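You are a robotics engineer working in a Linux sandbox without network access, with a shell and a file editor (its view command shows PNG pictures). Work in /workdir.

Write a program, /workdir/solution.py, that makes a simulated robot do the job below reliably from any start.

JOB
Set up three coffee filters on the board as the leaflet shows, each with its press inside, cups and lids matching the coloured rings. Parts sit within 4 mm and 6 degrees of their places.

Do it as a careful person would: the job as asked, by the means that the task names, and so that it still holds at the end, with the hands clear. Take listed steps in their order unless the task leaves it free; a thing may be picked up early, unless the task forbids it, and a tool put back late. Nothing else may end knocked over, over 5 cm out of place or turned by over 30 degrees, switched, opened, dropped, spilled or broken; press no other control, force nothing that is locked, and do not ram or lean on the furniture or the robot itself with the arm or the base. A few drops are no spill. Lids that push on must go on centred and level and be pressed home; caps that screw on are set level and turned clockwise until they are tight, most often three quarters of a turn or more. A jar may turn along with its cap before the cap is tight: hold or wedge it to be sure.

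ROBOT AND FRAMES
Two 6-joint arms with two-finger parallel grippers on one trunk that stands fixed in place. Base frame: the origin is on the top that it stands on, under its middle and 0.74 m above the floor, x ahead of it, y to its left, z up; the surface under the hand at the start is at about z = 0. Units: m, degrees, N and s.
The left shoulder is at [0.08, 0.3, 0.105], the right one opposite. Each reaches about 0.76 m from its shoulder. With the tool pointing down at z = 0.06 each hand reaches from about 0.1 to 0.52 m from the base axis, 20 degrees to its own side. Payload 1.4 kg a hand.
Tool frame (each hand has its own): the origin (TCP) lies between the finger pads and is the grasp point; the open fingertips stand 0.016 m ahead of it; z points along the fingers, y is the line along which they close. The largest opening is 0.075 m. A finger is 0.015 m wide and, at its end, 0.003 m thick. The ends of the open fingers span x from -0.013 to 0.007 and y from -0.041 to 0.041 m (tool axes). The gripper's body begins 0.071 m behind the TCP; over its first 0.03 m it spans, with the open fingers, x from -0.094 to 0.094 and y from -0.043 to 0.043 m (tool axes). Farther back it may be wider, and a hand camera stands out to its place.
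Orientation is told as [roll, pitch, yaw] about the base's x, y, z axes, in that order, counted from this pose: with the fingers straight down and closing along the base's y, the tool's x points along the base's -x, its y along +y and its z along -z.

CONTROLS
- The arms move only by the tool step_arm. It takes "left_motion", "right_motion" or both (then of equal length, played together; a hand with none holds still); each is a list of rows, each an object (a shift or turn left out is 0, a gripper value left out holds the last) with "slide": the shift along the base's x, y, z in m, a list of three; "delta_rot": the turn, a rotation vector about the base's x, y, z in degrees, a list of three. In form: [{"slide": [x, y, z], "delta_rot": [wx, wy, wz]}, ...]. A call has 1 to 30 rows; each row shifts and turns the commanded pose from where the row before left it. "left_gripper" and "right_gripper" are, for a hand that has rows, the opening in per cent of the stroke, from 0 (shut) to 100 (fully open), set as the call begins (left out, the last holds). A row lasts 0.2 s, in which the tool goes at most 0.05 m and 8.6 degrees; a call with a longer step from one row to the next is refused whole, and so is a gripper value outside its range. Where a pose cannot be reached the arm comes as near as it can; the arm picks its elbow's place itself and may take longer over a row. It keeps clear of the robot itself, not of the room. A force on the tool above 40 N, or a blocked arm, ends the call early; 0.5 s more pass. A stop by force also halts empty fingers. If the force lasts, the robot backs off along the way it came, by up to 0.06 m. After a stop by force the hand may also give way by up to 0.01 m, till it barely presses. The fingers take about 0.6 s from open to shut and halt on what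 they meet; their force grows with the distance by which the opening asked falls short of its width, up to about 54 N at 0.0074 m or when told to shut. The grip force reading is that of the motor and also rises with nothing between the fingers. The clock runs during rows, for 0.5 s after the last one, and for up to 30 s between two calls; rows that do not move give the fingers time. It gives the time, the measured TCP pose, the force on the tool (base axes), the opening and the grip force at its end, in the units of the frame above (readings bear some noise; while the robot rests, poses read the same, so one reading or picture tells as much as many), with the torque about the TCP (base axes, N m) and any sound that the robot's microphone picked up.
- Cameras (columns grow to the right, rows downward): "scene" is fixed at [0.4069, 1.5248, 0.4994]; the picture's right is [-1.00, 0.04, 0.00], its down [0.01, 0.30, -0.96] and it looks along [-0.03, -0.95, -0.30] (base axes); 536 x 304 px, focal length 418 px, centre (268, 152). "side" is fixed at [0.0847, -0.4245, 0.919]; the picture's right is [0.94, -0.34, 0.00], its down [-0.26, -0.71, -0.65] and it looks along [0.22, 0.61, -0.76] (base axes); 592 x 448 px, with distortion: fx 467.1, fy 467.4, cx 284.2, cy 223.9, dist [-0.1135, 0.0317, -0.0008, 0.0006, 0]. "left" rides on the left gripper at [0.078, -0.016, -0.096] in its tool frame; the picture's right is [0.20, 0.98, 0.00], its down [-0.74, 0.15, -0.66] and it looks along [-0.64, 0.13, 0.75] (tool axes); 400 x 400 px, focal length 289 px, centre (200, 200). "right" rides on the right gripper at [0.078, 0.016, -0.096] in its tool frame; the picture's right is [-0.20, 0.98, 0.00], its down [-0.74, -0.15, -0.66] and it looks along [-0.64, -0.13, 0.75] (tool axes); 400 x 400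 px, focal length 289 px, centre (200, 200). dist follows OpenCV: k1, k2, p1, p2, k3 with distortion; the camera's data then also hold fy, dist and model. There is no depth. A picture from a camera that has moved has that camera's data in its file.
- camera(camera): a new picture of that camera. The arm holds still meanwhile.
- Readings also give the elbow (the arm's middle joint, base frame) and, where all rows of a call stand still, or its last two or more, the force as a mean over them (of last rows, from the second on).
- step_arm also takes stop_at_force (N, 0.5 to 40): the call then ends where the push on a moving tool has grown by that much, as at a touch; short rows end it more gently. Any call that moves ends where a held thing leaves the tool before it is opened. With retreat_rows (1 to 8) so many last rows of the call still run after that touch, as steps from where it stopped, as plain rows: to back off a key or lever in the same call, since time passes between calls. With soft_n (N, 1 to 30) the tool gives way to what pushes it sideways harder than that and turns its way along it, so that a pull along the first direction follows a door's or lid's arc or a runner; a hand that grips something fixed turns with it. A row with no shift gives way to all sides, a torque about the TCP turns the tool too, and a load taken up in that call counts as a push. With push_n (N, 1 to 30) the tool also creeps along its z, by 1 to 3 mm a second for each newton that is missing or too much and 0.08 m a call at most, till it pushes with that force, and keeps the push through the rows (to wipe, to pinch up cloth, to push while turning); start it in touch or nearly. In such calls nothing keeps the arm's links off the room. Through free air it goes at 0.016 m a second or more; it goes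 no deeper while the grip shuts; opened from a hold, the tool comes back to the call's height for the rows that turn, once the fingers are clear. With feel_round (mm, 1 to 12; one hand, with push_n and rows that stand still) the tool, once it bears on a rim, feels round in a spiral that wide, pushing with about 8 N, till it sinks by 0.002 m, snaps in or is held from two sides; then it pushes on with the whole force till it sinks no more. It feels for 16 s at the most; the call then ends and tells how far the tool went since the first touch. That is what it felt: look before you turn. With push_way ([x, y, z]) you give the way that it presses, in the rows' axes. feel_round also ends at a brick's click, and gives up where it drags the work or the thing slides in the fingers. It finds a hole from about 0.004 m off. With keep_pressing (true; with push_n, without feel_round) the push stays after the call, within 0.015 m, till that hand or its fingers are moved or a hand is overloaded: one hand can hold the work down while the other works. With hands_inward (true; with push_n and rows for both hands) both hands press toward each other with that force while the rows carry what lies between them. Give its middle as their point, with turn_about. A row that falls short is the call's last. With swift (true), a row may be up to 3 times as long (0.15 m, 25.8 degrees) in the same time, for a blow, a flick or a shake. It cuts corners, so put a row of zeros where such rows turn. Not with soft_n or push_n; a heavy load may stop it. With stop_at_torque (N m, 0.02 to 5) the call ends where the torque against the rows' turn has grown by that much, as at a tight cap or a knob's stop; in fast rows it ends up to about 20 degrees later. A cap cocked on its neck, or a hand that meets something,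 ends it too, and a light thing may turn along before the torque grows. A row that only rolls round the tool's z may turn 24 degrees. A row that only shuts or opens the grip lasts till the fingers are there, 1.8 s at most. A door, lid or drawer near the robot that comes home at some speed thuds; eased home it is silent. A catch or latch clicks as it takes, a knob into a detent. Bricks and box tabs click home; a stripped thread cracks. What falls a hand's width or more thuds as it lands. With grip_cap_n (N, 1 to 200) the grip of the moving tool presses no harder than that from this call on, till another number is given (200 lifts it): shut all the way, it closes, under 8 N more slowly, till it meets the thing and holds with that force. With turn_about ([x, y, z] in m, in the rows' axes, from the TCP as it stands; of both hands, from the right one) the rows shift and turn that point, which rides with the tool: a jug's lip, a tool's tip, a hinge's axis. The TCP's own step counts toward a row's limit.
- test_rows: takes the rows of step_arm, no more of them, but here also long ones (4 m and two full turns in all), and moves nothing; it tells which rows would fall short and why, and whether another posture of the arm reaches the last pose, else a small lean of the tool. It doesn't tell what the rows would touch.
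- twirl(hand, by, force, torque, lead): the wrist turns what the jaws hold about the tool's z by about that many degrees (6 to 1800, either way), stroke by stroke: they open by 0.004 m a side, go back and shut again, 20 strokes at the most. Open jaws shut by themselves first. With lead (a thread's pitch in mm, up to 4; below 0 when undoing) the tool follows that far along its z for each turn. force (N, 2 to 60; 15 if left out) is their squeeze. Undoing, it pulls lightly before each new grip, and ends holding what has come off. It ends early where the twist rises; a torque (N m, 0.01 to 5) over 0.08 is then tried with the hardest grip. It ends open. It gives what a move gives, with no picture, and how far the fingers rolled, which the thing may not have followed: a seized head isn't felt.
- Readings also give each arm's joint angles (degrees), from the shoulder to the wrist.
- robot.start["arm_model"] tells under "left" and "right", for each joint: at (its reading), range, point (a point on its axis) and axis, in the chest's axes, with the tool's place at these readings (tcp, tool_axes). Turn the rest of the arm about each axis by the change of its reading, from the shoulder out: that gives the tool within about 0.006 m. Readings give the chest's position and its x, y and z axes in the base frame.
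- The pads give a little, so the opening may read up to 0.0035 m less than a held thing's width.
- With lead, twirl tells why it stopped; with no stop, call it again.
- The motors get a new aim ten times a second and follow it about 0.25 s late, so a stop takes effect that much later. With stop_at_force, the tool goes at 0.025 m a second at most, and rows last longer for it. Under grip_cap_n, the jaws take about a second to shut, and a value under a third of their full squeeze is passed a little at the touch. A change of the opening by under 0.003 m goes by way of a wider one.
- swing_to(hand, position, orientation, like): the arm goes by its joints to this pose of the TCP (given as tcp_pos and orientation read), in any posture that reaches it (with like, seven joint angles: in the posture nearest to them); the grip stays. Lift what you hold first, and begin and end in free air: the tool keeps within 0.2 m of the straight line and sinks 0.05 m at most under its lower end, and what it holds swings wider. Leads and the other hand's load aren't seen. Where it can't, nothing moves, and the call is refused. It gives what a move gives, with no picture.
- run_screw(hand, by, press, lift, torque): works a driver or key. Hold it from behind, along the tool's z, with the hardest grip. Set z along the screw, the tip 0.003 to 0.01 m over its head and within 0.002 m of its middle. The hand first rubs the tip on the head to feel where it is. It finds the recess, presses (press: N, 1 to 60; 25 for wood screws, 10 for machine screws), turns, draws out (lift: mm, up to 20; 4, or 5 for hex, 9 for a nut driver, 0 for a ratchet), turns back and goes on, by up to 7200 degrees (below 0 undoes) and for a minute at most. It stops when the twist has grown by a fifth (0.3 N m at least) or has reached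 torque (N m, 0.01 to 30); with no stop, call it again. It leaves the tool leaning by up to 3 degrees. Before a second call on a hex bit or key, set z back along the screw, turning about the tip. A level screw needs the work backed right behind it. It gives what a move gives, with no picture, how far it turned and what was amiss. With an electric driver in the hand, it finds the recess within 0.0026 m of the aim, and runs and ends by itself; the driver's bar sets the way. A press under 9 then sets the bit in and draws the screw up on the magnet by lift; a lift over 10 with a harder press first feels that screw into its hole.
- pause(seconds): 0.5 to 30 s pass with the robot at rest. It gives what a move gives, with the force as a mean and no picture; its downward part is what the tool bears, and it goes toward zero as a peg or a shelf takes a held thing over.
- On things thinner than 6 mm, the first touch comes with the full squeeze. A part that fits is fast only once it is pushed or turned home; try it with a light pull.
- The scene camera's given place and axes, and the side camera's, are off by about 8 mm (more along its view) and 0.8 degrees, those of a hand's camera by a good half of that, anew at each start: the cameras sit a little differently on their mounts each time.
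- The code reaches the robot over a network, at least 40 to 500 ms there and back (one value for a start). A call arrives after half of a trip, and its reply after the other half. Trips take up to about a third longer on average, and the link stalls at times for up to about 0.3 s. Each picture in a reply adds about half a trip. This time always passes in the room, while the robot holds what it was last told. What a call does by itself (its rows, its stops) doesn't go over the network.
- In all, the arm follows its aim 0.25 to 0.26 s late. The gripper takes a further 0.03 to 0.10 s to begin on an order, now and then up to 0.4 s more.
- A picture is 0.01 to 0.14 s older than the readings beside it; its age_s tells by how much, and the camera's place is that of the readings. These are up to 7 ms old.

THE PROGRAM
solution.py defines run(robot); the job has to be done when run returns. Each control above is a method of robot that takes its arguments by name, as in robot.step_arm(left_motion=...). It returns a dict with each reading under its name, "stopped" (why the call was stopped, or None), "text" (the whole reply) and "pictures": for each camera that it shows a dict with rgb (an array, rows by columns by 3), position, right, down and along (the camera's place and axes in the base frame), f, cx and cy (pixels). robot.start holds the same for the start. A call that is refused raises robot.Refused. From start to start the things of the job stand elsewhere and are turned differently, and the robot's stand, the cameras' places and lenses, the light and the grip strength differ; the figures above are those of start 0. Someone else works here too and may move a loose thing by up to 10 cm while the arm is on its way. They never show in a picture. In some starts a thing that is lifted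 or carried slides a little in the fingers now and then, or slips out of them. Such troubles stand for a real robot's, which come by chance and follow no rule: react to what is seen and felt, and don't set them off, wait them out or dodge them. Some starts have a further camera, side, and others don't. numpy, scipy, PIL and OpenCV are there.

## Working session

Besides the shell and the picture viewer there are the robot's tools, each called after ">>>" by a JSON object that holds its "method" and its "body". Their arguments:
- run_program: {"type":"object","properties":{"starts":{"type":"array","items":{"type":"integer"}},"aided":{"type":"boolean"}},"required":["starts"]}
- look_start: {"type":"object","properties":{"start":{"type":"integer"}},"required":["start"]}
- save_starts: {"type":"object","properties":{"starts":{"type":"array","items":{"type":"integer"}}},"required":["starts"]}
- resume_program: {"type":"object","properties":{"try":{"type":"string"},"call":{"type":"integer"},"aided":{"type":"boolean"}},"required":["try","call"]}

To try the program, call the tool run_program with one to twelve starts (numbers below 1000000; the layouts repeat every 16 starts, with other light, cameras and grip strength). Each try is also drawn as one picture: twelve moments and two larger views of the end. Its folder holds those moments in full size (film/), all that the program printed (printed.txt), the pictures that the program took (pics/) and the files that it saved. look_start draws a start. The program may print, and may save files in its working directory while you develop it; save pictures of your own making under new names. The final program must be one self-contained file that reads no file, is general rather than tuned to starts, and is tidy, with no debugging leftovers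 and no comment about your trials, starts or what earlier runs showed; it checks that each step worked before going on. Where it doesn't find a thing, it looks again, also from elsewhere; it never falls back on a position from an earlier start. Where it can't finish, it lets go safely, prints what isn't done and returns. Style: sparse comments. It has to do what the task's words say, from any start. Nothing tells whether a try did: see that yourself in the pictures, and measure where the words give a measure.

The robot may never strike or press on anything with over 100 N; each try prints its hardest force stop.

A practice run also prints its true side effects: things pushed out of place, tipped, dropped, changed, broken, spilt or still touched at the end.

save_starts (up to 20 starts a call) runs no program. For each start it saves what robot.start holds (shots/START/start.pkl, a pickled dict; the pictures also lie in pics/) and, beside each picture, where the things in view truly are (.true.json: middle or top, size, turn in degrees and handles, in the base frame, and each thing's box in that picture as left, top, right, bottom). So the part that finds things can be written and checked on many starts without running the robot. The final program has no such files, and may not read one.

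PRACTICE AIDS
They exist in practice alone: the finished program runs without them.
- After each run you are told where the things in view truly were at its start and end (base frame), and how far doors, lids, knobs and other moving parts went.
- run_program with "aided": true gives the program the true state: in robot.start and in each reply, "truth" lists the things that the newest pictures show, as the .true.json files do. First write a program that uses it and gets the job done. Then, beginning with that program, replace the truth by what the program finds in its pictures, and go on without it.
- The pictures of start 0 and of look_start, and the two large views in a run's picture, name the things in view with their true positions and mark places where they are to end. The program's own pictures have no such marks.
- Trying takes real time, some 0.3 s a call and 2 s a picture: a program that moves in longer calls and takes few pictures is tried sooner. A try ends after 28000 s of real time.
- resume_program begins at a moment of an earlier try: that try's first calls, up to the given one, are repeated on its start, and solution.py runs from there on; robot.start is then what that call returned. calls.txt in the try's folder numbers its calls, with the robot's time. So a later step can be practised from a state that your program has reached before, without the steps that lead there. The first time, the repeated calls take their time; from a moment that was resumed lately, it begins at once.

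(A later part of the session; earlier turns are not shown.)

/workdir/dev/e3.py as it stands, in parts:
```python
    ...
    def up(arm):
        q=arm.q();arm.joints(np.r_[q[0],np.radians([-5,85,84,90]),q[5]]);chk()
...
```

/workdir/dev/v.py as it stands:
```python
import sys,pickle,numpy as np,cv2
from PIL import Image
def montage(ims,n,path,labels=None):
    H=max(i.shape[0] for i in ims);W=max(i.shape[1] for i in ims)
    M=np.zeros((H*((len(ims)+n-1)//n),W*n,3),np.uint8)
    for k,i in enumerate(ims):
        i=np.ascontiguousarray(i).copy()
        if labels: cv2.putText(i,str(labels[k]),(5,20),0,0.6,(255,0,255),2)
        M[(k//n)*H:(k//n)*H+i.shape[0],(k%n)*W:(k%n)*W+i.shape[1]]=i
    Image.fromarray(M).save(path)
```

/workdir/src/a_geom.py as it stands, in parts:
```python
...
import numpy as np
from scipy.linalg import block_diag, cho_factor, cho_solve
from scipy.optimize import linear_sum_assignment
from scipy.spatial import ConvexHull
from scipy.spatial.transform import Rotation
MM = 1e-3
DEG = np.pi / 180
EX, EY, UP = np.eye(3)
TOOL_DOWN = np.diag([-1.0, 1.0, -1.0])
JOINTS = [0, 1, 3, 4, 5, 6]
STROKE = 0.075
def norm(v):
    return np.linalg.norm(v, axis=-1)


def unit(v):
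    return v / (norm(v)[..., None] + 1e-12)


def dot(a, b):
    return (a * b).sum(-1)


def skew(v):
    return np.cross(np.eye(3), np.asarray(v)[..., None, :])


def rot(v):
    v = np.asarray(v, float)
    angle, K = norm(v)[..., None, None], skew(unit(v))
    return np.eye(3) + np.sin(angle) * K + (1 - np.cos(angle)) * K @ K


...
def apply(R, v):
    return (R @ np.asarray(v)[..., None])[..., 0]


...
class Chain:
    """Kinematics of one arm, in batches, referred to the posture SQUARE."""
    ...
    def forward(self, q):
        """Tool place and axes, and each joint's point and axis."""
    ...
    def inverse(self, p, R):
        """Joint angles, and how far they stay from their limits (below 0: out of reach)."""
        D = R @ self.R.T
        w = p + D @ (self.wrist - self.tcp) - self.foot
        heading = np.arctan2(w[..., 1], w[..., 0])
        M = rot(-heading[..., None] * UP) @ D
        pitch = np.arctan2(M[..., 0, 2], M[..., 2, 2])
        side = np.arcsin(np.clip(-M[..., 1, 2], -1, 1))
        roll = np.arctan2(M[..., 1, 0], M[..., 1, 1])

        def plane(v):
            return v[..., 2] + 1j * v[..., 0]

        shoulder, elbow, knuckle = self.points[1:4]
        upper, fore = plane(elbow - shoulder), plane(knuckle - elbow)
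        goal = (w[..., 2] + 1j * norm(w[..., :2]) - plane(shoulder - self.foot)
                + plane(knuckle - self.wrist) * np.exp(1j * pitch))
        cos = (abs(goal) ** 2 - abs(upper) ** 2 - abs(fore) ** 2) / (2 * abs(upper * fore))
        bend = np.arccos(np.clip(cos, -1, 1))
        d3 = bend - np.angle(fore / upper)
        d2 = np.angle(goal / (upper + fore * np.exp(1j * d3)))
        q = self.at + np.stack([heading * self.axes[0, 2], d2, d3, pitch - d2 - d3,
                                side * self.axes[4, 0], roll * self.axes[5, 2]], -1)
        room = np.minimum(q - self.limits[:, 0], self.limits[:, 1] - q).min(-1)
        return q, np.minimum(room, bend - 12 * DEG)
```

View /workdir/start0/pics/000_side.png

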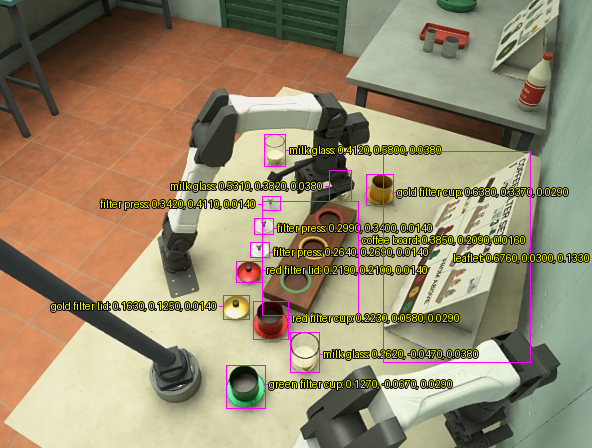

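```bash
cd /workdir; cat dev/t5.py | head -80; ls view; python -c "
import pickle,sys
sys.path.insert(0,'dev')
from v import *
ims=[]
for s in (1,5):
    L=pickle.load(open(f'runs/005_start{s}/log.pkl','rb'))
    P=[list(r['pictures'].values())[0]['rgb'] for n,k,r in L if n=='camera']
    ims+=P[2:8]
montage(ims,4,'view/a.png',list(range(12)))
print(L[0][2]['truth'])
"
```

```text
import sys;sys.path.insert(0,'dev')
from fit0 import *
np.set_printoptions(precision=1,suppress=True,linewidth=200)
L=pickle.load(open('runs/004_start0/log.pkl','rb'))
cp=np.array([.078,-.016,-.096]);al=np.array([-.6432,.1330,.7541]);rt=np.array([.2025,.9793,0]);al/=np.linalg.norm(al);rt-=al*(rt@al);rt/=np.linalg.norm(rt);CR=np.array([rt,np.cross(al,rt),al]).T
CR=CR@rv(np.radians([0.05,-0.29,-0.37]))
def edges(i,phi):
    im=cv2.GaussianBlur(L[i][2]['pictures']['left']['rgb'].astype(np.float32),(0,0),0.5)
    m=np.arange(-0.9,1.1,0.0005);D=np.c_[np.full_like(m,-np.sin(phi)),m,np.full_like(m,np.cos(phi))]@CR;uv=(D[:,:2]/D[:,2:]*289.3+199.5).astype(np.float32)
    g=cv2.remap(im,uv[None,:,0],uv[None,:,1],cv2.INTER_CUBIC)[0];v=g.max(1);ok=(uv>0).all(1)&(uv<399).all(1)
    d=(v<125)&(v-g.min(1)<25);out=[]
    for j in np.nonzero((d[1:]!=d[:-1])&ok[1:]&ok[:-1])[0]:
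        if 25<j<len(m)-25:
            gr=np.abs(np.diff(g.mean(1)[j-16:j+17]));gr=np.maximum(gr-0.4*gr.max(),0);out.append((m[j-16]+0.00025+0.0005*(gr*np.arange(32)).sum()/gr.sum(),int(d[j+1])))
    return out
W={i:L[i-1][2].get('left_gripper_width',L[i-2][2].get('left_gripper_width')) for i in(3,20,22,37,35)};print(W)
for ph in np.r_[33:42:1,42:74:2.5]:
    print(ph,[[ (round(float(a),3),b) for a,b in edges(i,np.radians(ph))] for i in(20,37,35)])
a.png
b.png
leaf.png
m_left_0.png
m_right_0.png
m_scene_0.png
m_scene_9.png
m_side_0.png
m_side_9.png
[{'name': 'milk glass', 'centre': [0.088, -0.127, 0.038], 'size': [0.059, 0.059, 0.075], 'yaw': -41.0, 'tilt': 0, 'foot_top_z': [0.0, 0.075]}, {'name': 'red filter cup', 'centre': [0.555, -0.509, 0.029], 'size': [0.078, 0.078, 0.058], 'yaw': -13.0, 'tilt': 0, 'foot_top_z': [0.0, 0.058]}, {'name': 'filter press', 'centre': [0.286, -0.265, 0.014], 'size': [0.049, 0.049, 0.028], 'yaw': -38.0, 'tilt': 0, 'foot_top_z': [0.0, 0.028]}, {'name': 'red filter lid', 'centre': [0.36, -0.375, 0.014], 'size': [0.06, 0.06, 0.028], 'yaw': -27.0, 'tilt': 0, 'foot_top_z': [0.0, 0.028]}, {'name': 'milk glass', 'centre': [0.603, -0.322, 0.038], 'size': [0.059, 0.059, 0.075], 'yaw': -66.0, 'tilt': 0, 'foot_top_z': [0.0, 0.075]}, {'name': 'gold filter cup', 'centre': [0.135, 0.044, 0.029], 'size': [0.078, 0.078, 0.058], 'yaw': -37.0, 'tilt': 0, 'foot_top_z': [0.0, 0.058]}, {'name': 'filter press', 'centre': [0.386, -0.287, 0.014], 'size': [0.049, 0.049, 0.028], 'yaw': -41.0, 'tilt': 0, 'foot_top_z': [0.0, 0.028]}, {'name': 'gold filter lid', 'centre': [0.474, -0.416, 0.014], 'size': [0.06, 0.06, 0.028], 'yaw': -50.0, 'tilt': 0, 'foot_top_z': [0.0, 0.028]}, {'name': 'milk glass', 'centre': [0.292, -0.004, 0.038], 'size': [0.059, 0.059, 0.075], 'yaw':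 -29.0, 'tilt': 0, 'foot_top_z': [0.0, 0.075]}, {'name': 'green filter cup', 'centre': [0.699, -0.427, 0.029], 'size': [0.078, 0.078, 0.058], 'yaw': -34.0, 'tilt': 0, 'foot_top_z': [0.0, 0.058]}, {'name': 'filter press', 'centre': [0.224, -0.219, 0.014], 'size': [0.049, 0.049, 0.028], 'yaw': -24.0, 'tilt': 0, 'foot_top_z': [0.0, 0.028]}, {'name': 'green filter lid', 'centre': [0.198, -0.048, 0.014], 'size': [0.06, 0.06, 0.028], 'yaw': -48.0, 'tilt': 0, 'foot_top_z': [0.0, 0.028]}, {'name': 'leaflet', 'centre': [0.571, 0.152, 0.133], 'size': [0.42, 0.193, 0.265], 'yaw': -58.0, 'tilt': 0, 'foot_top_z': [0.0, 0.265]}, {'name': 'coffee board', 'centre': [0.428, -0.18, 0.016], 'size': [0.33, 0.112, 0.031], 'yaw': -45.0, 'tilt': 0, 'foot_top_z': [0.0, 0.031]}]
```

View /workdir/view/a.png

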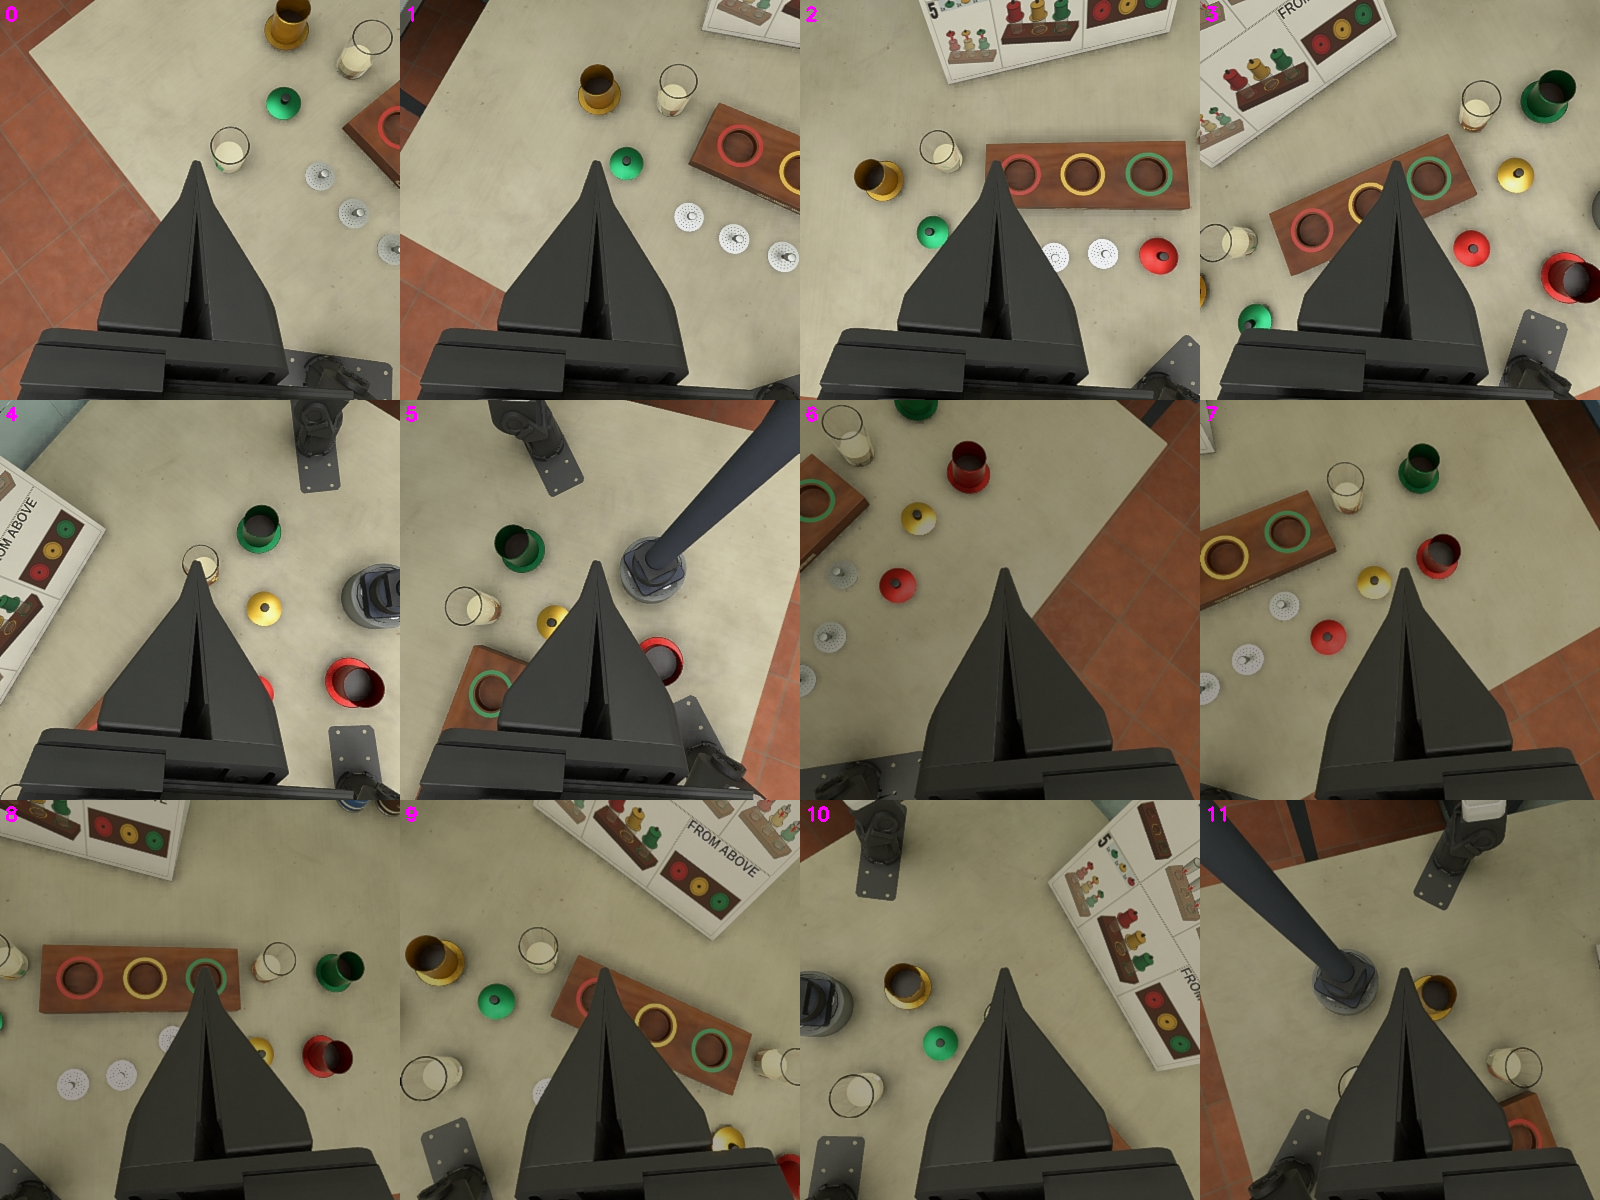

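```bash
cd /workdir; python -c "
import pickle,sys
sys.path.insert(0,'dev')
from v import *
L=pickle.load(open('runs/004_start0/log.pkl','rb'))
I=[i for i,(n,k,r) in enumerate(L) if n=='camera' and 'left' in r['pictures']]
print(I)
print(L[0][2]['arm_model']['left'])
print(L[1][2]['text'])
print(L[2][2]['pictures']['left'].keys() if L[2][0]=='camera' else L[3][2]['pictures']['left'].keys())
J=[i for i in I if 26<i<69][::2][:12]
montage([L[i][2]['pictures']['left']['rgb'] for i in J],4,'view/a.png',J)
"
```

```text
[3, 5, 7, 9, 11, 13, 15, 17, 20, 22, 24, 26, 35, 37, 42, 44, 46, 48, 51, 53, 55, 57, 60, 62, 64, 66, 69, 71, 73, 75, 78, 80, 82, 85, 87, 89, 91, 94, 96, 98, 100]
{'at': [0.44, 25.32, 0.0, 76.04, 79.67, 89.63, 0.52], 'range': [[-148.0, 173.0], [-88.0, 118.0], [0.0, 0.0], [2.0, 175.0], [-88.0, 88.0], [2.0, 178.0], [-118.0, 118.0]], 'point': [[0.06, 0.3, -0.0409], [0.08, 0.2998, 0.0], [0.08, 0.2998, 0.0], [0.1929, 0.2989, 0.2387], [0.4449, 0.297, 0.2493], [0.4831, 0.2967, 0.1746], [0.443, 0.2968, 0.14]], 'axis': [[0.0, 0.0, -1.0], [0.0078, 1.0, 0.0], [0.0, 0.0, 0.0], [0.0078, 1.0, 0.0], [0.0078, 1.0, 0.0], [0.9998, -0.0078, -0.0179], [0.0179, 0.0064, 0.9998]], 'slides': [False, False, False, False, False, False, False], 'tcp': [0.3966, 0.2959, 0.0098], 'tool_axes': [[-0.9998, -0.0013, 0.018], [-0.0014, 1.0, -0.0063], [-0.0179, -0.0064, -0.9998]]}
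time_s: 1.5
left_tcp_pos: [0.3535, 0.299, 0.2289]
left_orientation: [-0.1, -20.3, 0.3]
left_wrist_force: [2.1, -0.4, 2.3]
left_wrist_torque: [-0.03, -0.01, 0.04]
left_gripper_width: 0.0752
left_grasp_force: 0.1
left_joint angles: [0.1, 0.1, 0.0, 80.2, 79.5, 90.0, 0.4]
left_elbow: [0.0812, 0.2998, 0.3712]
right_tcp_pos: [0.398, -0.2954, 0.12]
right_orientation: [0.4, 1.6, 0.0]
right_wrist_force: [0.5, 0.2, 0.3]
right_wrist_torque: [0.02, 0.01, -0.02]
right_gripper_width: 0.0753
right_grasp_force: 0.0
right_joint angles: [0.5, 26.3, 0.0, 73.5, 81.8, 89.6, 0.6]
right_elbow: [0.1979, -0.299, 0.3407]
left joints allow a turn about the tool's z of: [120.0, -120.0]
chest position: [0.0, -0.0001, 0.105]
chest axes: [[1.0, 0.0, 0.0], [0.0, 1.0, 0.0], [0.0, 0.0, 1.0]]
dict_keys(['position', 'right', 'down', 'along', 'f', 'cx', 'cy', 'age_s', 'rgb'])
```

View /workdir/view/a.png

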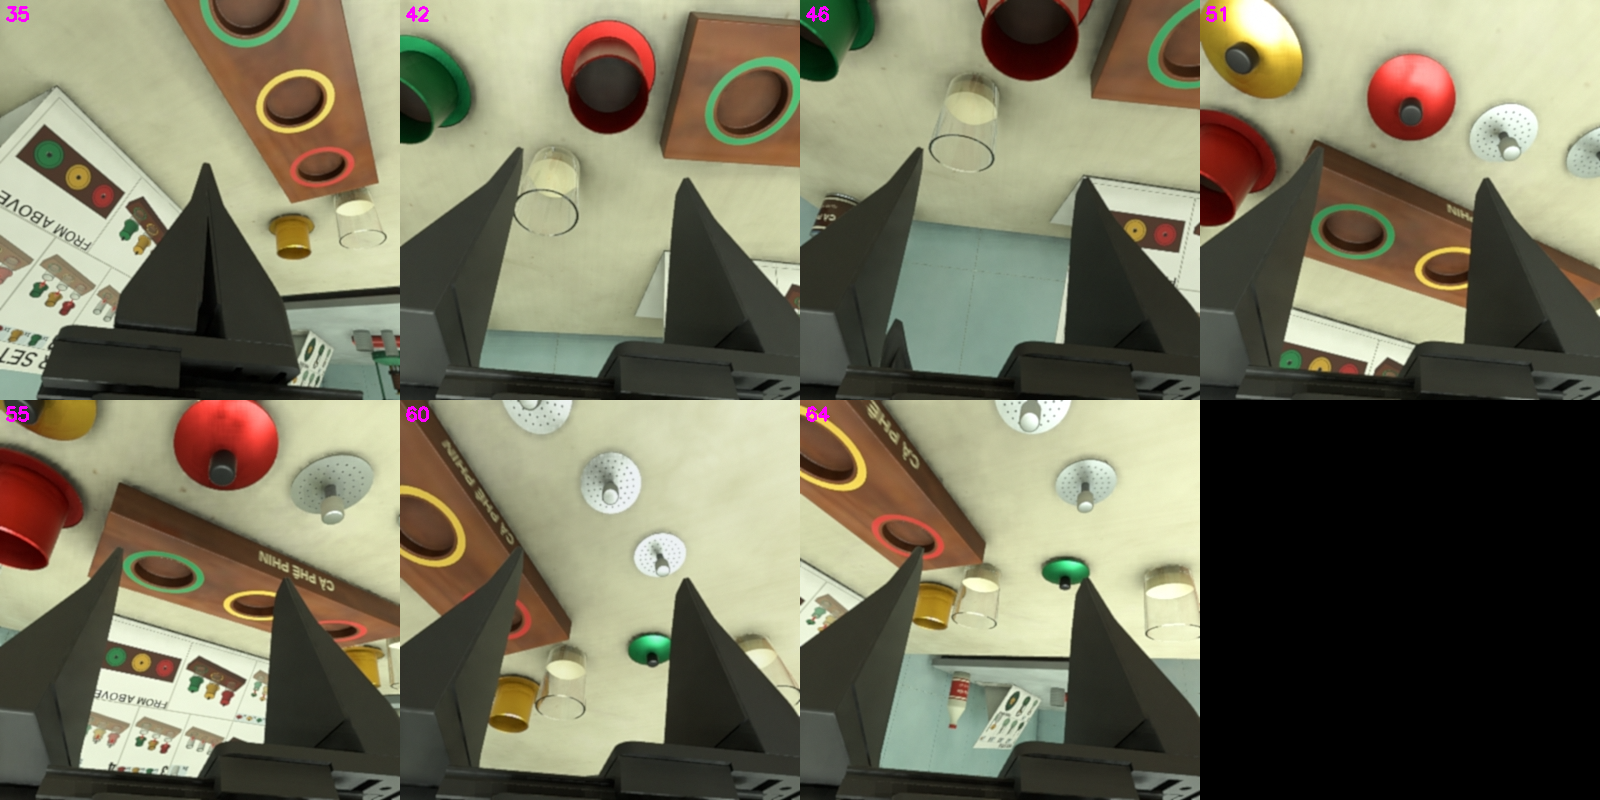

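```bash
cd /workdir; cat > src/b_shapes.py <<'EOF'

class Shape:
    """A part that is round about its upright axis, given as (radius, height) in mm.

    profile runs from the middle of the foot outward and up. marks are further visible
    circles, with a line width (0: a change of colour). solid is what blocks the view.
    """

    def __init__(self, profile=(), marks=(), solid=None, bulk=(), main=None):
        self.profile = np.reshape(profile, (-1, 2)) * MM
        self.marks = np.reshape(marks, (-1, 3)) * MM
        self.solid = self.profile if solid is None else np.array(solid) * MM
        self.bulk = np.reshape(bulk, (-1, 3)) * MM
        self.main = np.array(main) * MM
        self.radius, self.height = np.vstack([self.profile, self.marks[:, :2]]).max(0)

    def outline(self, away, high, scale):
        """Edge points for an eye at (away, 0, high): place, tangent, line width, circle."""
        rows = []

        def add(r, z, a, tangent, width, circle):
            X = np.stack(np.broadcast_arrays(r * np.cos(a), r * np.sin(a), z), -1)
            rows.append(np.c_[X, np.broadcast_to(tangent, X.shape), np.tile([width, circle], (len(X), 1))])

        def around(r):
            n = int(np.clip(2 * np.pi * r * scale / 3.5, 6, 90))
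            a = (np.arange(n) + 0.5) * 2 * np.pi / n
            return a, np.c_[-np.sin(a), np.cos(a), 0 * a]

        r, z = self.profile.T
        dr, dz = np.diff(r), np.diff(z)
        swell, base = dz * away, dz * r[:-1] + dr * (high - z[:-1])
        for k in range(len(dr)):
            if k and dr[k - 1] * dz[k] > dz[k - 1] * dr[k]:
                a, t = around(r[k])
                rim = (swell[k] * np.cos(a) > base[k]) != (swell[k - 1] * np.cos(a) > base[k - 1])
                add(r[k], z[k], a[rim], t[rim], 0, k)
            n = int(np.hypot(dr[k], dz[k] * away / np.hypot(away, high)) * scale / 4)
            if n and swell[k] > abs(base[k]):
                s = (np.arange(n) + 0.5) / n
                for a in np.arccos(base[k] / swell[k]) * np.array([-1, 1]):
                    t = [dr[k] * np.cos(a), dr[k] * np.sin(a), dz[k]]
                    add(r[k] + s * dr[k], z[k] + s * dz[k], a, unit(np.array(t)), 0, 20 + k)
        for k, (radius, level, width) in enumerate(self.marks):
            add(radius, level, *around(radius), width, 40 + k)
        return np.vstack(rows)

    def blocks(self, X, eye):
        """Which lines of sight from the points X to the eye pass through the part."""
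        if not len(self.solid):
            return np.zeros(len(X), bool)
        r, z = self.solid[:-1].T
        dr, dz = np.diff(self.solid, axis=0).T
        dz = np.where(abs(dz) < 1e-5, 1e-5, dz)
        d = unit(eye - X)
        r0, r1 = r + (X[:, 2:] - z) * dr / dz, d[:, 2:] * dr / dz
        a = dot(d[:, :2], d[:, :2])[:, None] - r1 ** 2
        b = dot(X[:, :2], d[:, :2])[:, None] - r0 * r1
        square = b * b - a * (dot(X[:, :2], X[:, :2])[:, None] - r0 ** 2)
        t = (-b + np.sqrt(abs(square)) * np.array([-1, 1])[:, None, None]) / (a + 1e-15)
        s = (X[:, 2:] + t * d[:, 2:] - z) / dz
        hit = (square > 0) & (s >= 0) & (s <= 1) & (t > 2.5 * MM) & (t < norm(eye - X)[:, None])
        return hit.any((0, 2))


SHAPES = {
    'ring': Shape(marks=[(36.25, 31, 0), (29.3, 31, 0)], main=(36.25, 31)),
    'glass': Shape([(0, 0), (25, 0), (29.3, 74)], [(28, 74, 2.2), (23.3, 21.7, 0)],
                   solid=[(0, 1), (23, 1), (22.5, 21), (0, 21)], bulk=[(30, 0, 75)], main=(28, 74)),
    'cup': Shape([(0, 0), (24, 0), (24, 7), (39, 7), (39, 8.6), (28, 8.6), (28, 58), (26.8, 58),
                  (26.8, 24), (0, 24)], bulk=[(39, 0, 10), (29, 0, 58)], main=(27.4, 58)),
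    'press': Shape([(0, 0), (24.4, 0), (24.4, 2.6), (3, 2.6), (3, 15), (6, 15), (6, 27.5), (0, 27.5)],
                   bulk=[(25, 0, 3), (7, 0, 28)], main=(24.4, 2)),
    'lid': Shape([(0, 0), (25, 0), (25, 6.5), (29.7, 6.5), (29.7, 8), (22, 11.5), (12, 14.2), (7, 15),
                  (7, 28), (0, 28)], bulk=[(30, 0, 10), (20, 0, 15), (8, 0, 28)], main=(29.7, 7.5)),
}
COLOURS = ('red', 'gold', 'green')
BOARD = np.array([0.165, 0.056, 0.031])

# Sections of a finger from its tip back: tool z, tool x of both edges, thickness.
FINGER = np.array([(16.5, 6.5, -3.5, 1.5), (6.4, 6.5, -10.5, 3), (-10, 6.5, -22.3, 6),
                   (-29, 6.5, -35.8, 13), (-45, 6.5, -47, 20), (-60, 6.5, -57, 28)]) * MM
PALM = np.array([(-0.094, 0.002), (-0.08, 0.08), (-0.12, -0.06)])


def corners(spans):
    return np.stack(np.meshgrid(*spans), -1).reshape(-1, 3)


def hand_hulls(width):
    """The fingers and the palm as convex bodies in the tool frame."""
    bodies = [corners(PALM)]
    for side in (-1, 1):
        for piece in (FINGER[:3], FINGER[2:]):
            bodies.append([(x, side * (width / 2 + y), z) for z, *xs, thick in piece
                           for x in xs for y in (0, thick)])
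    return [ConvexHull(body).equations for body in bodies]


def hull_blocks(planes, X, eye, margin):
    near = planes[:, :3] @ eye + planes[:, 3] - margin
    far = X @ planes[:, :3].T + planes[:, 3] - margin
    t = near / (near - far + 1e-15)
    enter = np.where(near > 0, np.where(far > 0, 2, t), 0).max(1)
    leave = np.where((near <= 0) & (far > 0), t, 1).min(1)
    return enter < leave


def finger_outline(width):
    """Edge points of the open fingers, in the form of Shape.outline."""
    rows = []
    for side in (-1, 1):
        z, near, far, thick = FINGER[:4].T
        outer = np.c_[near, side * (width / 2 + thick), z]
        inner = np.c_[far, side * (width / 2 + 0 * z), z]
        for k, line in enumerate((outer, inner)):
            for a, b in zip(line, line[1:]):
                s = np.linspace(0.1, 0.9, 7)[:, None]
                rows.append(np.c_[a + s * (b - a), np.tile([*unit(b - a), 0, 2 * k + side], (7, 1))])
        tip = np.c_[[1, 2], [1, 1]] @ np.zeros((2, 3)) + (outer[0] + inner[0]) / 2
        rows.append(np.c_[tip, np.tile([0, 1, 0, 0, 9], (2, 1))])
    return np.vstack(rows)

EOF
cat > src/c_vision.py <<'EOF'

class Picture:
    """One picture of a hand camera; eye and axes are the camera's estimated pose."""

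    def __init__(self, data):
        self.f, self.centre = data['f'], np.array([data['cx'], data['cy']]) - 0.5
        rgb = np.asarray(data['rgb'], np.float32)
        self.size = np.array(rgb.shape[1::-1])
        gain = np.clip(200 / np.percentile(rgb.max(2), 85), 0.8, 2.0)
        self.rgb = cv2.GaussianBlur(rgb * np.float32(gain), (0, 0), 0.6)
        energy, _ = grain(self.rgb, 1.0, 1)
        self.floor = 6 + 3 * float(np.percentile(energy, 40))
        self.fine = grain(self.rgb, 0.8, self.floor)[1]
        self.coarse = grain(self.rgb, 1.6, self.floor)[1]
        self.eye, self.axes = np.zeros(3), np.eye(3)

    def project(self, X):
        Y = (X - self.eye) @ self.axes
        return Y[..., :2] / np.maximum(Y[..., 2:], 0.01) * self.f + self.centre, Y

    def inside(self, X, border=4):
        uv, Y = self.project(X)
        return (Y[..., 2] > 0.03) & ((uv > border) & (uv < self.size - 1 - border)).all(-1)

    def sample(self, uv, image=None):
        maps = uv.reshape(-1, *uv.shape[-2:]).astype(np.float32)
        values = cv2.remap(self.rgb if image is None else image, maps, None,
                           cv2.INTER_CUBIC if image is None else cv2.INTER_LINEAR,
                           borderMode=cv2.BORDER_REPLICATE)
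        return values.reshape(*uv.shape[:-1], -1)

    def geometry(self, X, tangent):
        """Pixels, edge normals, and how each pixel moves with its point."""
        uv, Y = self.project(X)
        depth = np.maximum(Y[:, 2], 0.01)[:, None, None]
        flow = (self.axes.T[:2] - Y[:, :2, None] / depth * self.axes[:, 2]) * self.f / depth
        return uv, unit(apply(flow, tangent))[:, ::-1] * [1, -1], flow

    def agreement(self, uv, normal, field):
        """From 1 where an edge runs as expected to -1 where one runs across."""
        twice = np.c_[normal[:, 0] ** 2 - normal[:, 1] ** 2, 2 * normal[:, 0] * normal[:, 1]]
        return dot(self.sample(uv, field), twice)

    def edges(self, uv, normal, widths, reach):
        """Offset along each normal to the likeliest edge or dark line, and its weight."""
        offsets = np.arange(-reach - 1, reach + 1.01, 0.5)

        def profile(shift):
            return self.sample(uv[:, None] + normal[:, None] * (offsets + shift)[..., None])

        strength = norm(profile(0.5) - profile(-0.5))
        if widths.any():
            half = np.maximum(widths, 2.0)[:, None]
            ridge = np.minimum(profile(half).mean(2), profile(-half).mean(2)) - profile(0).mean(2)
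            strength = np.where(widths[:, None] > 0, np.maximum(ridge, 0), strength)
        before, here, after = strength[:, :-2], strength[:, 1:-1], strength[:, 2:]
        peak = (here >= after) & (here > before)
        best = np.argmax(peak * np.sqrt(here) * np.exp(-0.5 * (offsets[1:-1] / reach) ** 2), 1)
        a, b, c, found = (v[np.arange(len(uv)), best] for v in (before, here, after, peak))
        offset = offsets[1:-1][best] + found * 0.25 * (a - c) / np.minimum(a - 2 * b + c, -1e-6)
        along = self.agreement(uv + normal * offset[:, None], normal, self.fine)
        return offset, found * np.clip(along / 0.6, 0, 1) * np.clip(b / np.sqrt(self.floor) - 0.7, 0, 1)


def grain(rgb, blur, floor):
    """Edge energy, and edge direction as a doubled angle that fades below the floor."""
    gx, gy = cv2.Sobel(rgb, -1, 1, 0) / 8, cv2.Sobel(rgb, -1, 0, 1) / 8
    xx, xy, yy = (cv2.GaussianBlur(a.sum(2), (0, 0), blur) for a in (gx * gx, gx * gy, gy * gy))
    return xx + yy, np.dstack([xx - yy, 2 * xy]) / (xx + yy + np.float32(floor))[..., None]


def axis_of(pose):
    """A part's pose is the middle of its foot, and x and y of its axis."""
    return np.r_[pose[3:5], np.sqrt(max(1 - pose[3:5] @ pose[3:5], 0.01))]


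def frame_of(pose, toward=EX):
    z = axis_of(pose)
    y = unit(np.cross(z, toward + 1e-9))
    return np.array([np.cross(y, z), y, z]).T


class Outline:
    """The edge points of a part that a picture should show."""

    def __init__(self, pic, shape, pose, hidden):
        sight = pic.eye - pose[:3]
        R = frame_of(pose, sight)
        self.scale = pic.f / norm(sight - R[:, 2] * shape.height / 2)
        rows = shape.outline(sight @ R[:, 0], sight @ R[:, 2], self.scale)
        rows = rows[~shape.blocks(rows[:, :3], sight @ R)]
        X = pose[:3] + rows[:, :3] @ R.T
        seen = pic.inside(X)
        if seen.any():
            seen[seen] = ~hidden(X[seen])
        self.share, rows = seen.mean(), rows[seen]
        self.X, self.tangent = X[seen], rows[:, 3:6] @ R.T
        self.widths, self.circle = rows[:, 6] * self.scale, rows[:, 7]
        self.uv, self.normal, flow = pic.geometry(self.X, self.tangent)
        arm = self.X - pose[:3]
        turn = -skew(arm) @ skew(R[:, 2])[:, :2]
        self.flow = np.concatenate([flow, flow @ turn], 2)
        self.jacobian = (self.normal[:, None] @ self.flow)[:, 0]
        radial = unit(arm - np.outer(arm @ R[:, 2], R[:, 2]))
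        self.swell = np.c_[dot(self.jacobian[:, :3], radial), self.jacobian[:, :3] @ R[:, 2]]


def search(pic, uv, normal, flow, spread):
    """The change of pose, within what is plausible, that lays an outline best on edges."""
    root = np.linalg.cholesky(spread)
    _, size, ways = np.linalg.svd((normal[:, None] @ flow)[:, 0] @ root, full_matrices=False)
    size, pitch = size / np.sqrt(len(uv)) + 1e-9, 0.9
    while np.prod(2 * (3.2 * size // pitch) + 1) > 12000:
        pitch *= 1.15
    ticks = [np.arange(-(3.2 * s // pitch), 3.2 * s // pitch + 1) * pitch / s for s in size]
    grid = np.stack(np.meshgrid(*ticks), -1).reshape(-1, len(size))
    grid = grid[norm(grid) < 3.8]
    steps = grid @ ways @ root.T
    some = slice(None, None, len(uv) // 70 + 1)
    moved = uv[some] + np.tensordot(steps, flow[some], (1, 2))
    score = pic.agreement(moved, normal[some], pic.coarse).mean(1)
    return steps[np.argmax(score - 0.006 * dot(grid, grid))]


def settle(jacobian, offset, weight, known, error, tolerance):
    """Robust least squares against a prior; gives the step and the final weights."""
    step = np.zeros(len(known))
    for _ in range(4):
        w = weight / (1 + ((offset - jacobian @ step) / tolerance) ** 2) ** 2 / 0.5 ** 2
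        step = np.linalg.solve(jacobian.T * w @ jacobian + known, jacobian.T @ (w * offset) - known @ error)
    return step, w


def whitened(information, pull):
    """Rows and values of unit-noise measurements that hold the same information."""
    size, ways = np.linalg.eigh(information)
    ways, size = ways[:, size > 1e-3], np.sqrt(size[size > 1e-3])
    return ways.T * size[:, None], ways.T @ pull / size


class Fit:
    """A part's pose as one picture shows it, starting from a guess with its covariance."""

    def __init__(self, pic, shape, guess, spread, hidden, hunt=True):
        self.pose, self.quality, self.support = guess.copy(), 0.0, 0.0
        line = Outline(pic, shape, guess, hidden)
        self.share = line.share
        if len(line.uv) < 12:
            return
        if hunt:
            self.pose += search(pic, line.uv, line.normal, line.flow, spread)
        known = np.linalg.inv(spread)
        for reach in (3.5, 2.5, 2.0, 1.5):
            line = Outline(pic, shape, self.pose, hidden)
            if len(line.uv) < 12:
                return
            tolerance = 0.8 + 0.3 * MM * line.scale
            offset, weight = pic.edges(line.uv, line.normal, line.widths, reach)
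            step, w = settle(line.jacobian, offset, weight, known, self.pose - guess, tolerance * reach / 1.5)
            self.pose += step
        offset = offset - line.jacobian @ step
        good = weight * (abs(offset) < tolerance)
        self.share, self.quality, self.support = line.share, good.mean(), good.sum()

        # Each circle may be a little off in radius and height, and the whole in place.
        blur = np.hypot(0.15 * MM, 0.2 / line.scale)
        own = line.circle[:, None] == np.unique(line.circle)
        slack = np.c_[(own[:, :, None] * line.swell[:, None]).reshape(len(own), -1) * blur,
                      line.jacobian * [blur, blur, blur, 0.3 * DEG, 0.3 * DEG]]
        A = np.c_[line.jacobian, slack]
        H, b = A.T * w @ A, A.T @ (w * offset)
        K = np.linalg.solve(H[5:, 5:] + np.eye(len(H) - 5), H[5:, :5])
        self.rows, self.values = whitened(H[:5, :5] - H[:5, 5:] @ K, b[:5] - K.T @ b[5:])
        self.place, self.axis = (self.pose[:3] - pic.eye) @ pic.axes, axis_of(self.pose) @ pic.axes

    def pose_in(self, pic):
        return np.r_[pic.eye + pic.axes @ self.place, (pic.axes @ self.axis)[:2]]

EOF
cat > src/d_world.py <<'EOF'

class Thing:
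    def __init__(self, kind, colour, at):
        self.kind, self.colour, self.shape = kind, colour, SHAPES[kind]
        self.slot = slice(at, at + 5)
        self.found, self.base = False, None
        self.hits = self.misses = 0

    def __str__(self):
        return f'{self.colour} {self.kind}' if self.colour else self.kind


class World:
    """A Kalman filter over the arm's errors, the camera's mount and the things' poses."""
    OFFSET, STAND, MOUNT, SAG, PLAY, REST = (slice(*s) for s in ((0, 6), (6, 12), (12, 18), (18, 24), (24, 30), (30, 36)))
    PRIOR = np.r_[[2 * DEG] * 6, [2 * MM] * 3, [0.7 * DEG] * 3, [3.5 * MM] * 3, [0.6 * DEG] * 3,
                  np.array([0.01, 0.7, 0.7, 2, 2, 2]) * DEG, [0.1 * DEG] * 6, [0.6 * MM] * 3, [0.12 * DEG] * 3]
    STANDING = np.array([20 * MM, 20 * MM, 0.15 * MM, 0.1 * DEG, 0.1 * DEG])

    def __init__(self, chain, hand):
        self.chain = chain
        side = 1 if hand == 'left' else -1
        along, right = unit(np.array([-0.643, side * 0.133, 0.754])), np.array([side * 0.2025, 0.979, 0])
        down = unit(np.cross(along, right))
        self.lens, self.lens_axes = np.array([0.0782, -side * 0.0162, -0.0964]), np.array([np.cross(down, along), down, along]).T
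        self.things = [Thing(kind, colour if kind in ('ring', 'cup', 'lid') else None, 36 + 15 * i + 5 * k)
                       for i, kind in enumerate(SHAPES) for k, colour in enumerate(COLOURS)]
        self.x = np.zeros(36 + 5 * len(self.things))
        self.P = np.diag(np.r_[self.PRIOR, np.tile(self.STANDING, len(self.things))] ** 2)
        self.q, self.way = np.zeros(6), np.zeros(6)

    def pose(self, thing):
        return self.x[thing.slot].copy()

    def place(self, thing):
        return self.pose(thing)[:3]

    def of_kind(self, kind):
        return [t for t in self.things if t.kind == kind]

    def put(self, thing, pose, sigma, near=None):
        """Forgets what was known of a thing; it now shares the errors of near."""
        s = thing.slot
        self.P[s] = 0 if near is None else self.P[near.slot]
        self.P[:, s] = 0 if near is None else self.P[:, near.slot]
        self.x[s], thing.found, thing.misses = pose, True, 0
        self.loosen(thing, sigma)

    def loosen(self, thing, sigma):
        self.P[thing.slot, thing.slot] += np.diag(np.square(sigma))

    def moments(self, q):
        """The weight that each joint carries, roughly, in kg m."""
        p, _, points, axes = self.chain.forward(q)
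        masses = ((0.8, points[..., 2, :], 2), (1.2, points[..., 3, :], 3), (1.0, (p + 2 * points[..., 5, :]) / 3, 6))
        return sum(m * dot(axes, np.cross(c[..., None, :] - points, -UP)) * (np.arange(6) < n) for m, c, n in masses)

    def bend(self, q, way):
        return self.x[self.OFFSET] + self.x[self.SAG] * self.moments(q) + self.x[self.PLAY] * way

    def tool(self, q, way=0):
        """Where the tool and the joints truly are at the joint readings q."""
        p, R, points, axes = self.chain.forward(q + self.bend(q, way))
        foot, stand, rest = self.chain.foot, self.x[self.STAND], self.x[self.REST]
        B = rot(stand[3:])
        p, points = ((v - foot) @ B.T + foot + stand[:3] + rest[:3] for v in (p, points))
        return p, rot(rest[3:]) @ B @ R, points, axes @ B.T

    def joints(self, p, R, way=0):
        """The joint readings that truly put the tool at a pose, and their room to the limits."""
        foot, stand, rest = self.chain.foot, self.x[self.STAND], self.x[self.REST]
        B = rot(stand[3:])
        q, stretch = self.chain.inverse((p - foot - stand[:3] - rest[:3]) @ B + foot, (rot(rest[3:]) @ B).T @ R)
        q = q - self.bend(q, way)
        return q, np.minimum(self.chain.room(q), stretch)

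    def mount(self):
        mount = self.x[self.MOUNT]
        return self.lens + mount[:3], rot(mount[3:]) @ self.lens_axes

    def advance(self, q, way):
        """What the model doesn't explain fades and arises anew as the arm moves."""
        keep = 0.96 * np.exp(-norm(q - self.q) / (30 * DEG))
        s, self.q, self.way = self.REST, q, way
        self.x[s] *= keep
        self.P[s] *= keep
        self.P[:, s] *= keep
        self.P[s, s] += np.diag(self.PRIOR[s] ** 2) * (1 - keep ** 2)

    def aim(self, pic):
        """Sets the picture's pose, and gives its derivative (shift, turn) by the state."""
        p, R, points, axes = self.tool(self.q, self.way)
        lens, lens_axes = self.mount()
        pic.eye, pic.axes = p + R @ lens, R @ lens_axes

        def about(point):
            return np.block([[np.eye(3), -skew(pic.eye - point)], [np.zeros((3, 3)), np.eye(3)]])

        J = np.zeros((6, len(self.x)))
        J[:, self.OFFSET] = joints = np.c_[np.cross(axes, pic.eye - points), axes].T
        J[:, self.SAG], J[:, self.PLAY] = joints * self.moments(self.q), joints * self.way
        J[:, self.STAND], J[:, self.REST], J[:, self.MOUNT] = about(self.chain.foot), about(p), block_diag(R, R)
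        return J

    def apparent(self, pic, thing, pose):
        """How the pose at which a thing appears in the picture depends on the state."""
        J = self.aim(pic)
        H = np.r_[-J[:3] + skew(pose[:3] - pic.eye) @ J[3:], (skew(axis_of(pose)) @ J[3:])[:2]]
        if thing:
            H[:, thing.slot] = np.eye(5)
        return H

    def spread(self, pic, thing):
        H = self.apparent(pic, thing, self.pose(thing))
        return H @ self.P @ H.T

    def update(self, measure, gate=np.inf):
        """measure() gives rows and misfits of unit noise; it is linearised twice."""
        before = self.x.copy()
        for _ in range(2):
            H, misfit = measure()
            misfit = misfit + H @ (self.x - before)
            S = H @ self.P @ H.T + np.eye(len(H))
            if misfit @ np.linalg.solve(S, misfit) > gate:
                self.x = before
                return False
            gain = np.linalg.solve(S, H @ self.P).T
            self.x = before + gain @ misfit
        self.P = self.P - gain @ S @ gain.T
        self.P = (self.P + self.P.T) / 2
        return True

    def absorb(self, pic, thing, fit, gate=30):
        def measure():
            H = self.apparent(pic, thing, self.pose(thing))
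            return fit.rows @ H, fit.values + fit.rows @ (fit.pose_in(pic) - self.pose(thing))

        taken = self.update(measure, gate)
        self.aim(pic)
        return taken

EOF
python - <<'EOF'
s=open('/workdir/src/a_geom.py').read()
s=s.replace('''        """Joint angles, and how far they stay from their limits (below 0: out of reach)."""''','''        """Joint angles, and how far the elbow stays from straight (below 0: out of reach)."""''')
s=s.replace('''        room = np.minimum(q - self.limits[:, 0], self.limits[:, 1] - q).min(-1)
        return q, np.minimum(room, bend - 12 * DEG)
''','''        return q, bend - 10 * DEG

    def room(self, q):
        return np.minimum(q - self.limits[:, 0], self.limits[:, 1] - q).min(-1)
''')
s=s.replace("from scipy.linalg import block_diag, cho_factor, cho_solve\nfrom scipy.optimize import linear_sum_assignment\n","from scipy.linalg import block_diag\n")
s=s.replace('''def skew(v):
    return np.cross(np.eye(3), np.asarray(v)[..., None, :])
''','''def skew(v):
    return (np.asarray(v) @ CROSS).reshape(np.shape(v) + (3,))
''')
s=s.replace("JOINTS = [","CROSS = np.cross(np.eye(3), np.eye(3)[:, None]).reshape(3, 9)\nJOINTS = [")
open('/workdir/src/a_geom.py','w').write(s)
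EOF
cat > dev/lib.py <<'EOF'
import sys,glob,pickle,time
sys.path.insert(0,'/workdir/dev')
from v import montage
for _f in sorted(glob.glob('/workdir/src/*.py')): exec(compile(open(_f).read(),_f,'exec'))
np.set_printoptions(precision=1,suppress=True,linewidth=200)
def dots(im,uv,col,f):
    for u in uv: cv2.circle(im,tuple((((u+0.5)*f-0.5)*16).round().astype(int).tolist()),int(16*(0.5 if f<2 else 1)),col,-1,cv2.LINE_AA,4)
def big(rgb,f): return cv2.resize(np.ascontiguousarray(rgb),None,fx=f,fy=f,interpolation=cv2.INTER_CUBIC)
EOF
python -c "
exec(open('dev/lib.py').read())
v=np.array([1.,2,3]);w=np.array([.3,-1,2]);print(skew(v)@w,np.cross(v,w))
ims=[]
for s,h in ((0,'left'),(1,'left'),(2,'right'),(3,'right')):
    st=pickle.load(open(f'shots/{s}/start.pkl','rb'));W=World(Chain(st,h),h);pic=Picture(st['pictures'][h]);pic.eye,pic.axes=W.mount()
    im=big(st['pictures'][h]['rgb'],2);r=finger_outline(st[h+'_gripper_width']);dots(im,pic.project(r[:,:3])[0],(255,0,0),2)
    g=np.stack(np.meshgrid(np.arange(0,400,6),np.arange(0,400,6)),-1).reshape(-1,2);X=pic.eye+np.c_[(g-199.5)/pic.f,np.ones(len(g))]@pic.axes.T
    b=np.any([hull_blocks(H,X,pic.eye,0.001) for H in hand_hulls(0.075)],0);dots(im,g[b],(0,255,255),1*2);ims.append(im[200:]);print(pic.floor)
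montage(ims,2,'view/a.png')
"
```

```text
[ 7.  -1.1 -1.6] [ 7.  -1.1 -1.6]
9.46765387058258
13.62510895729065
11.18449580669403
9.14961290359497
```

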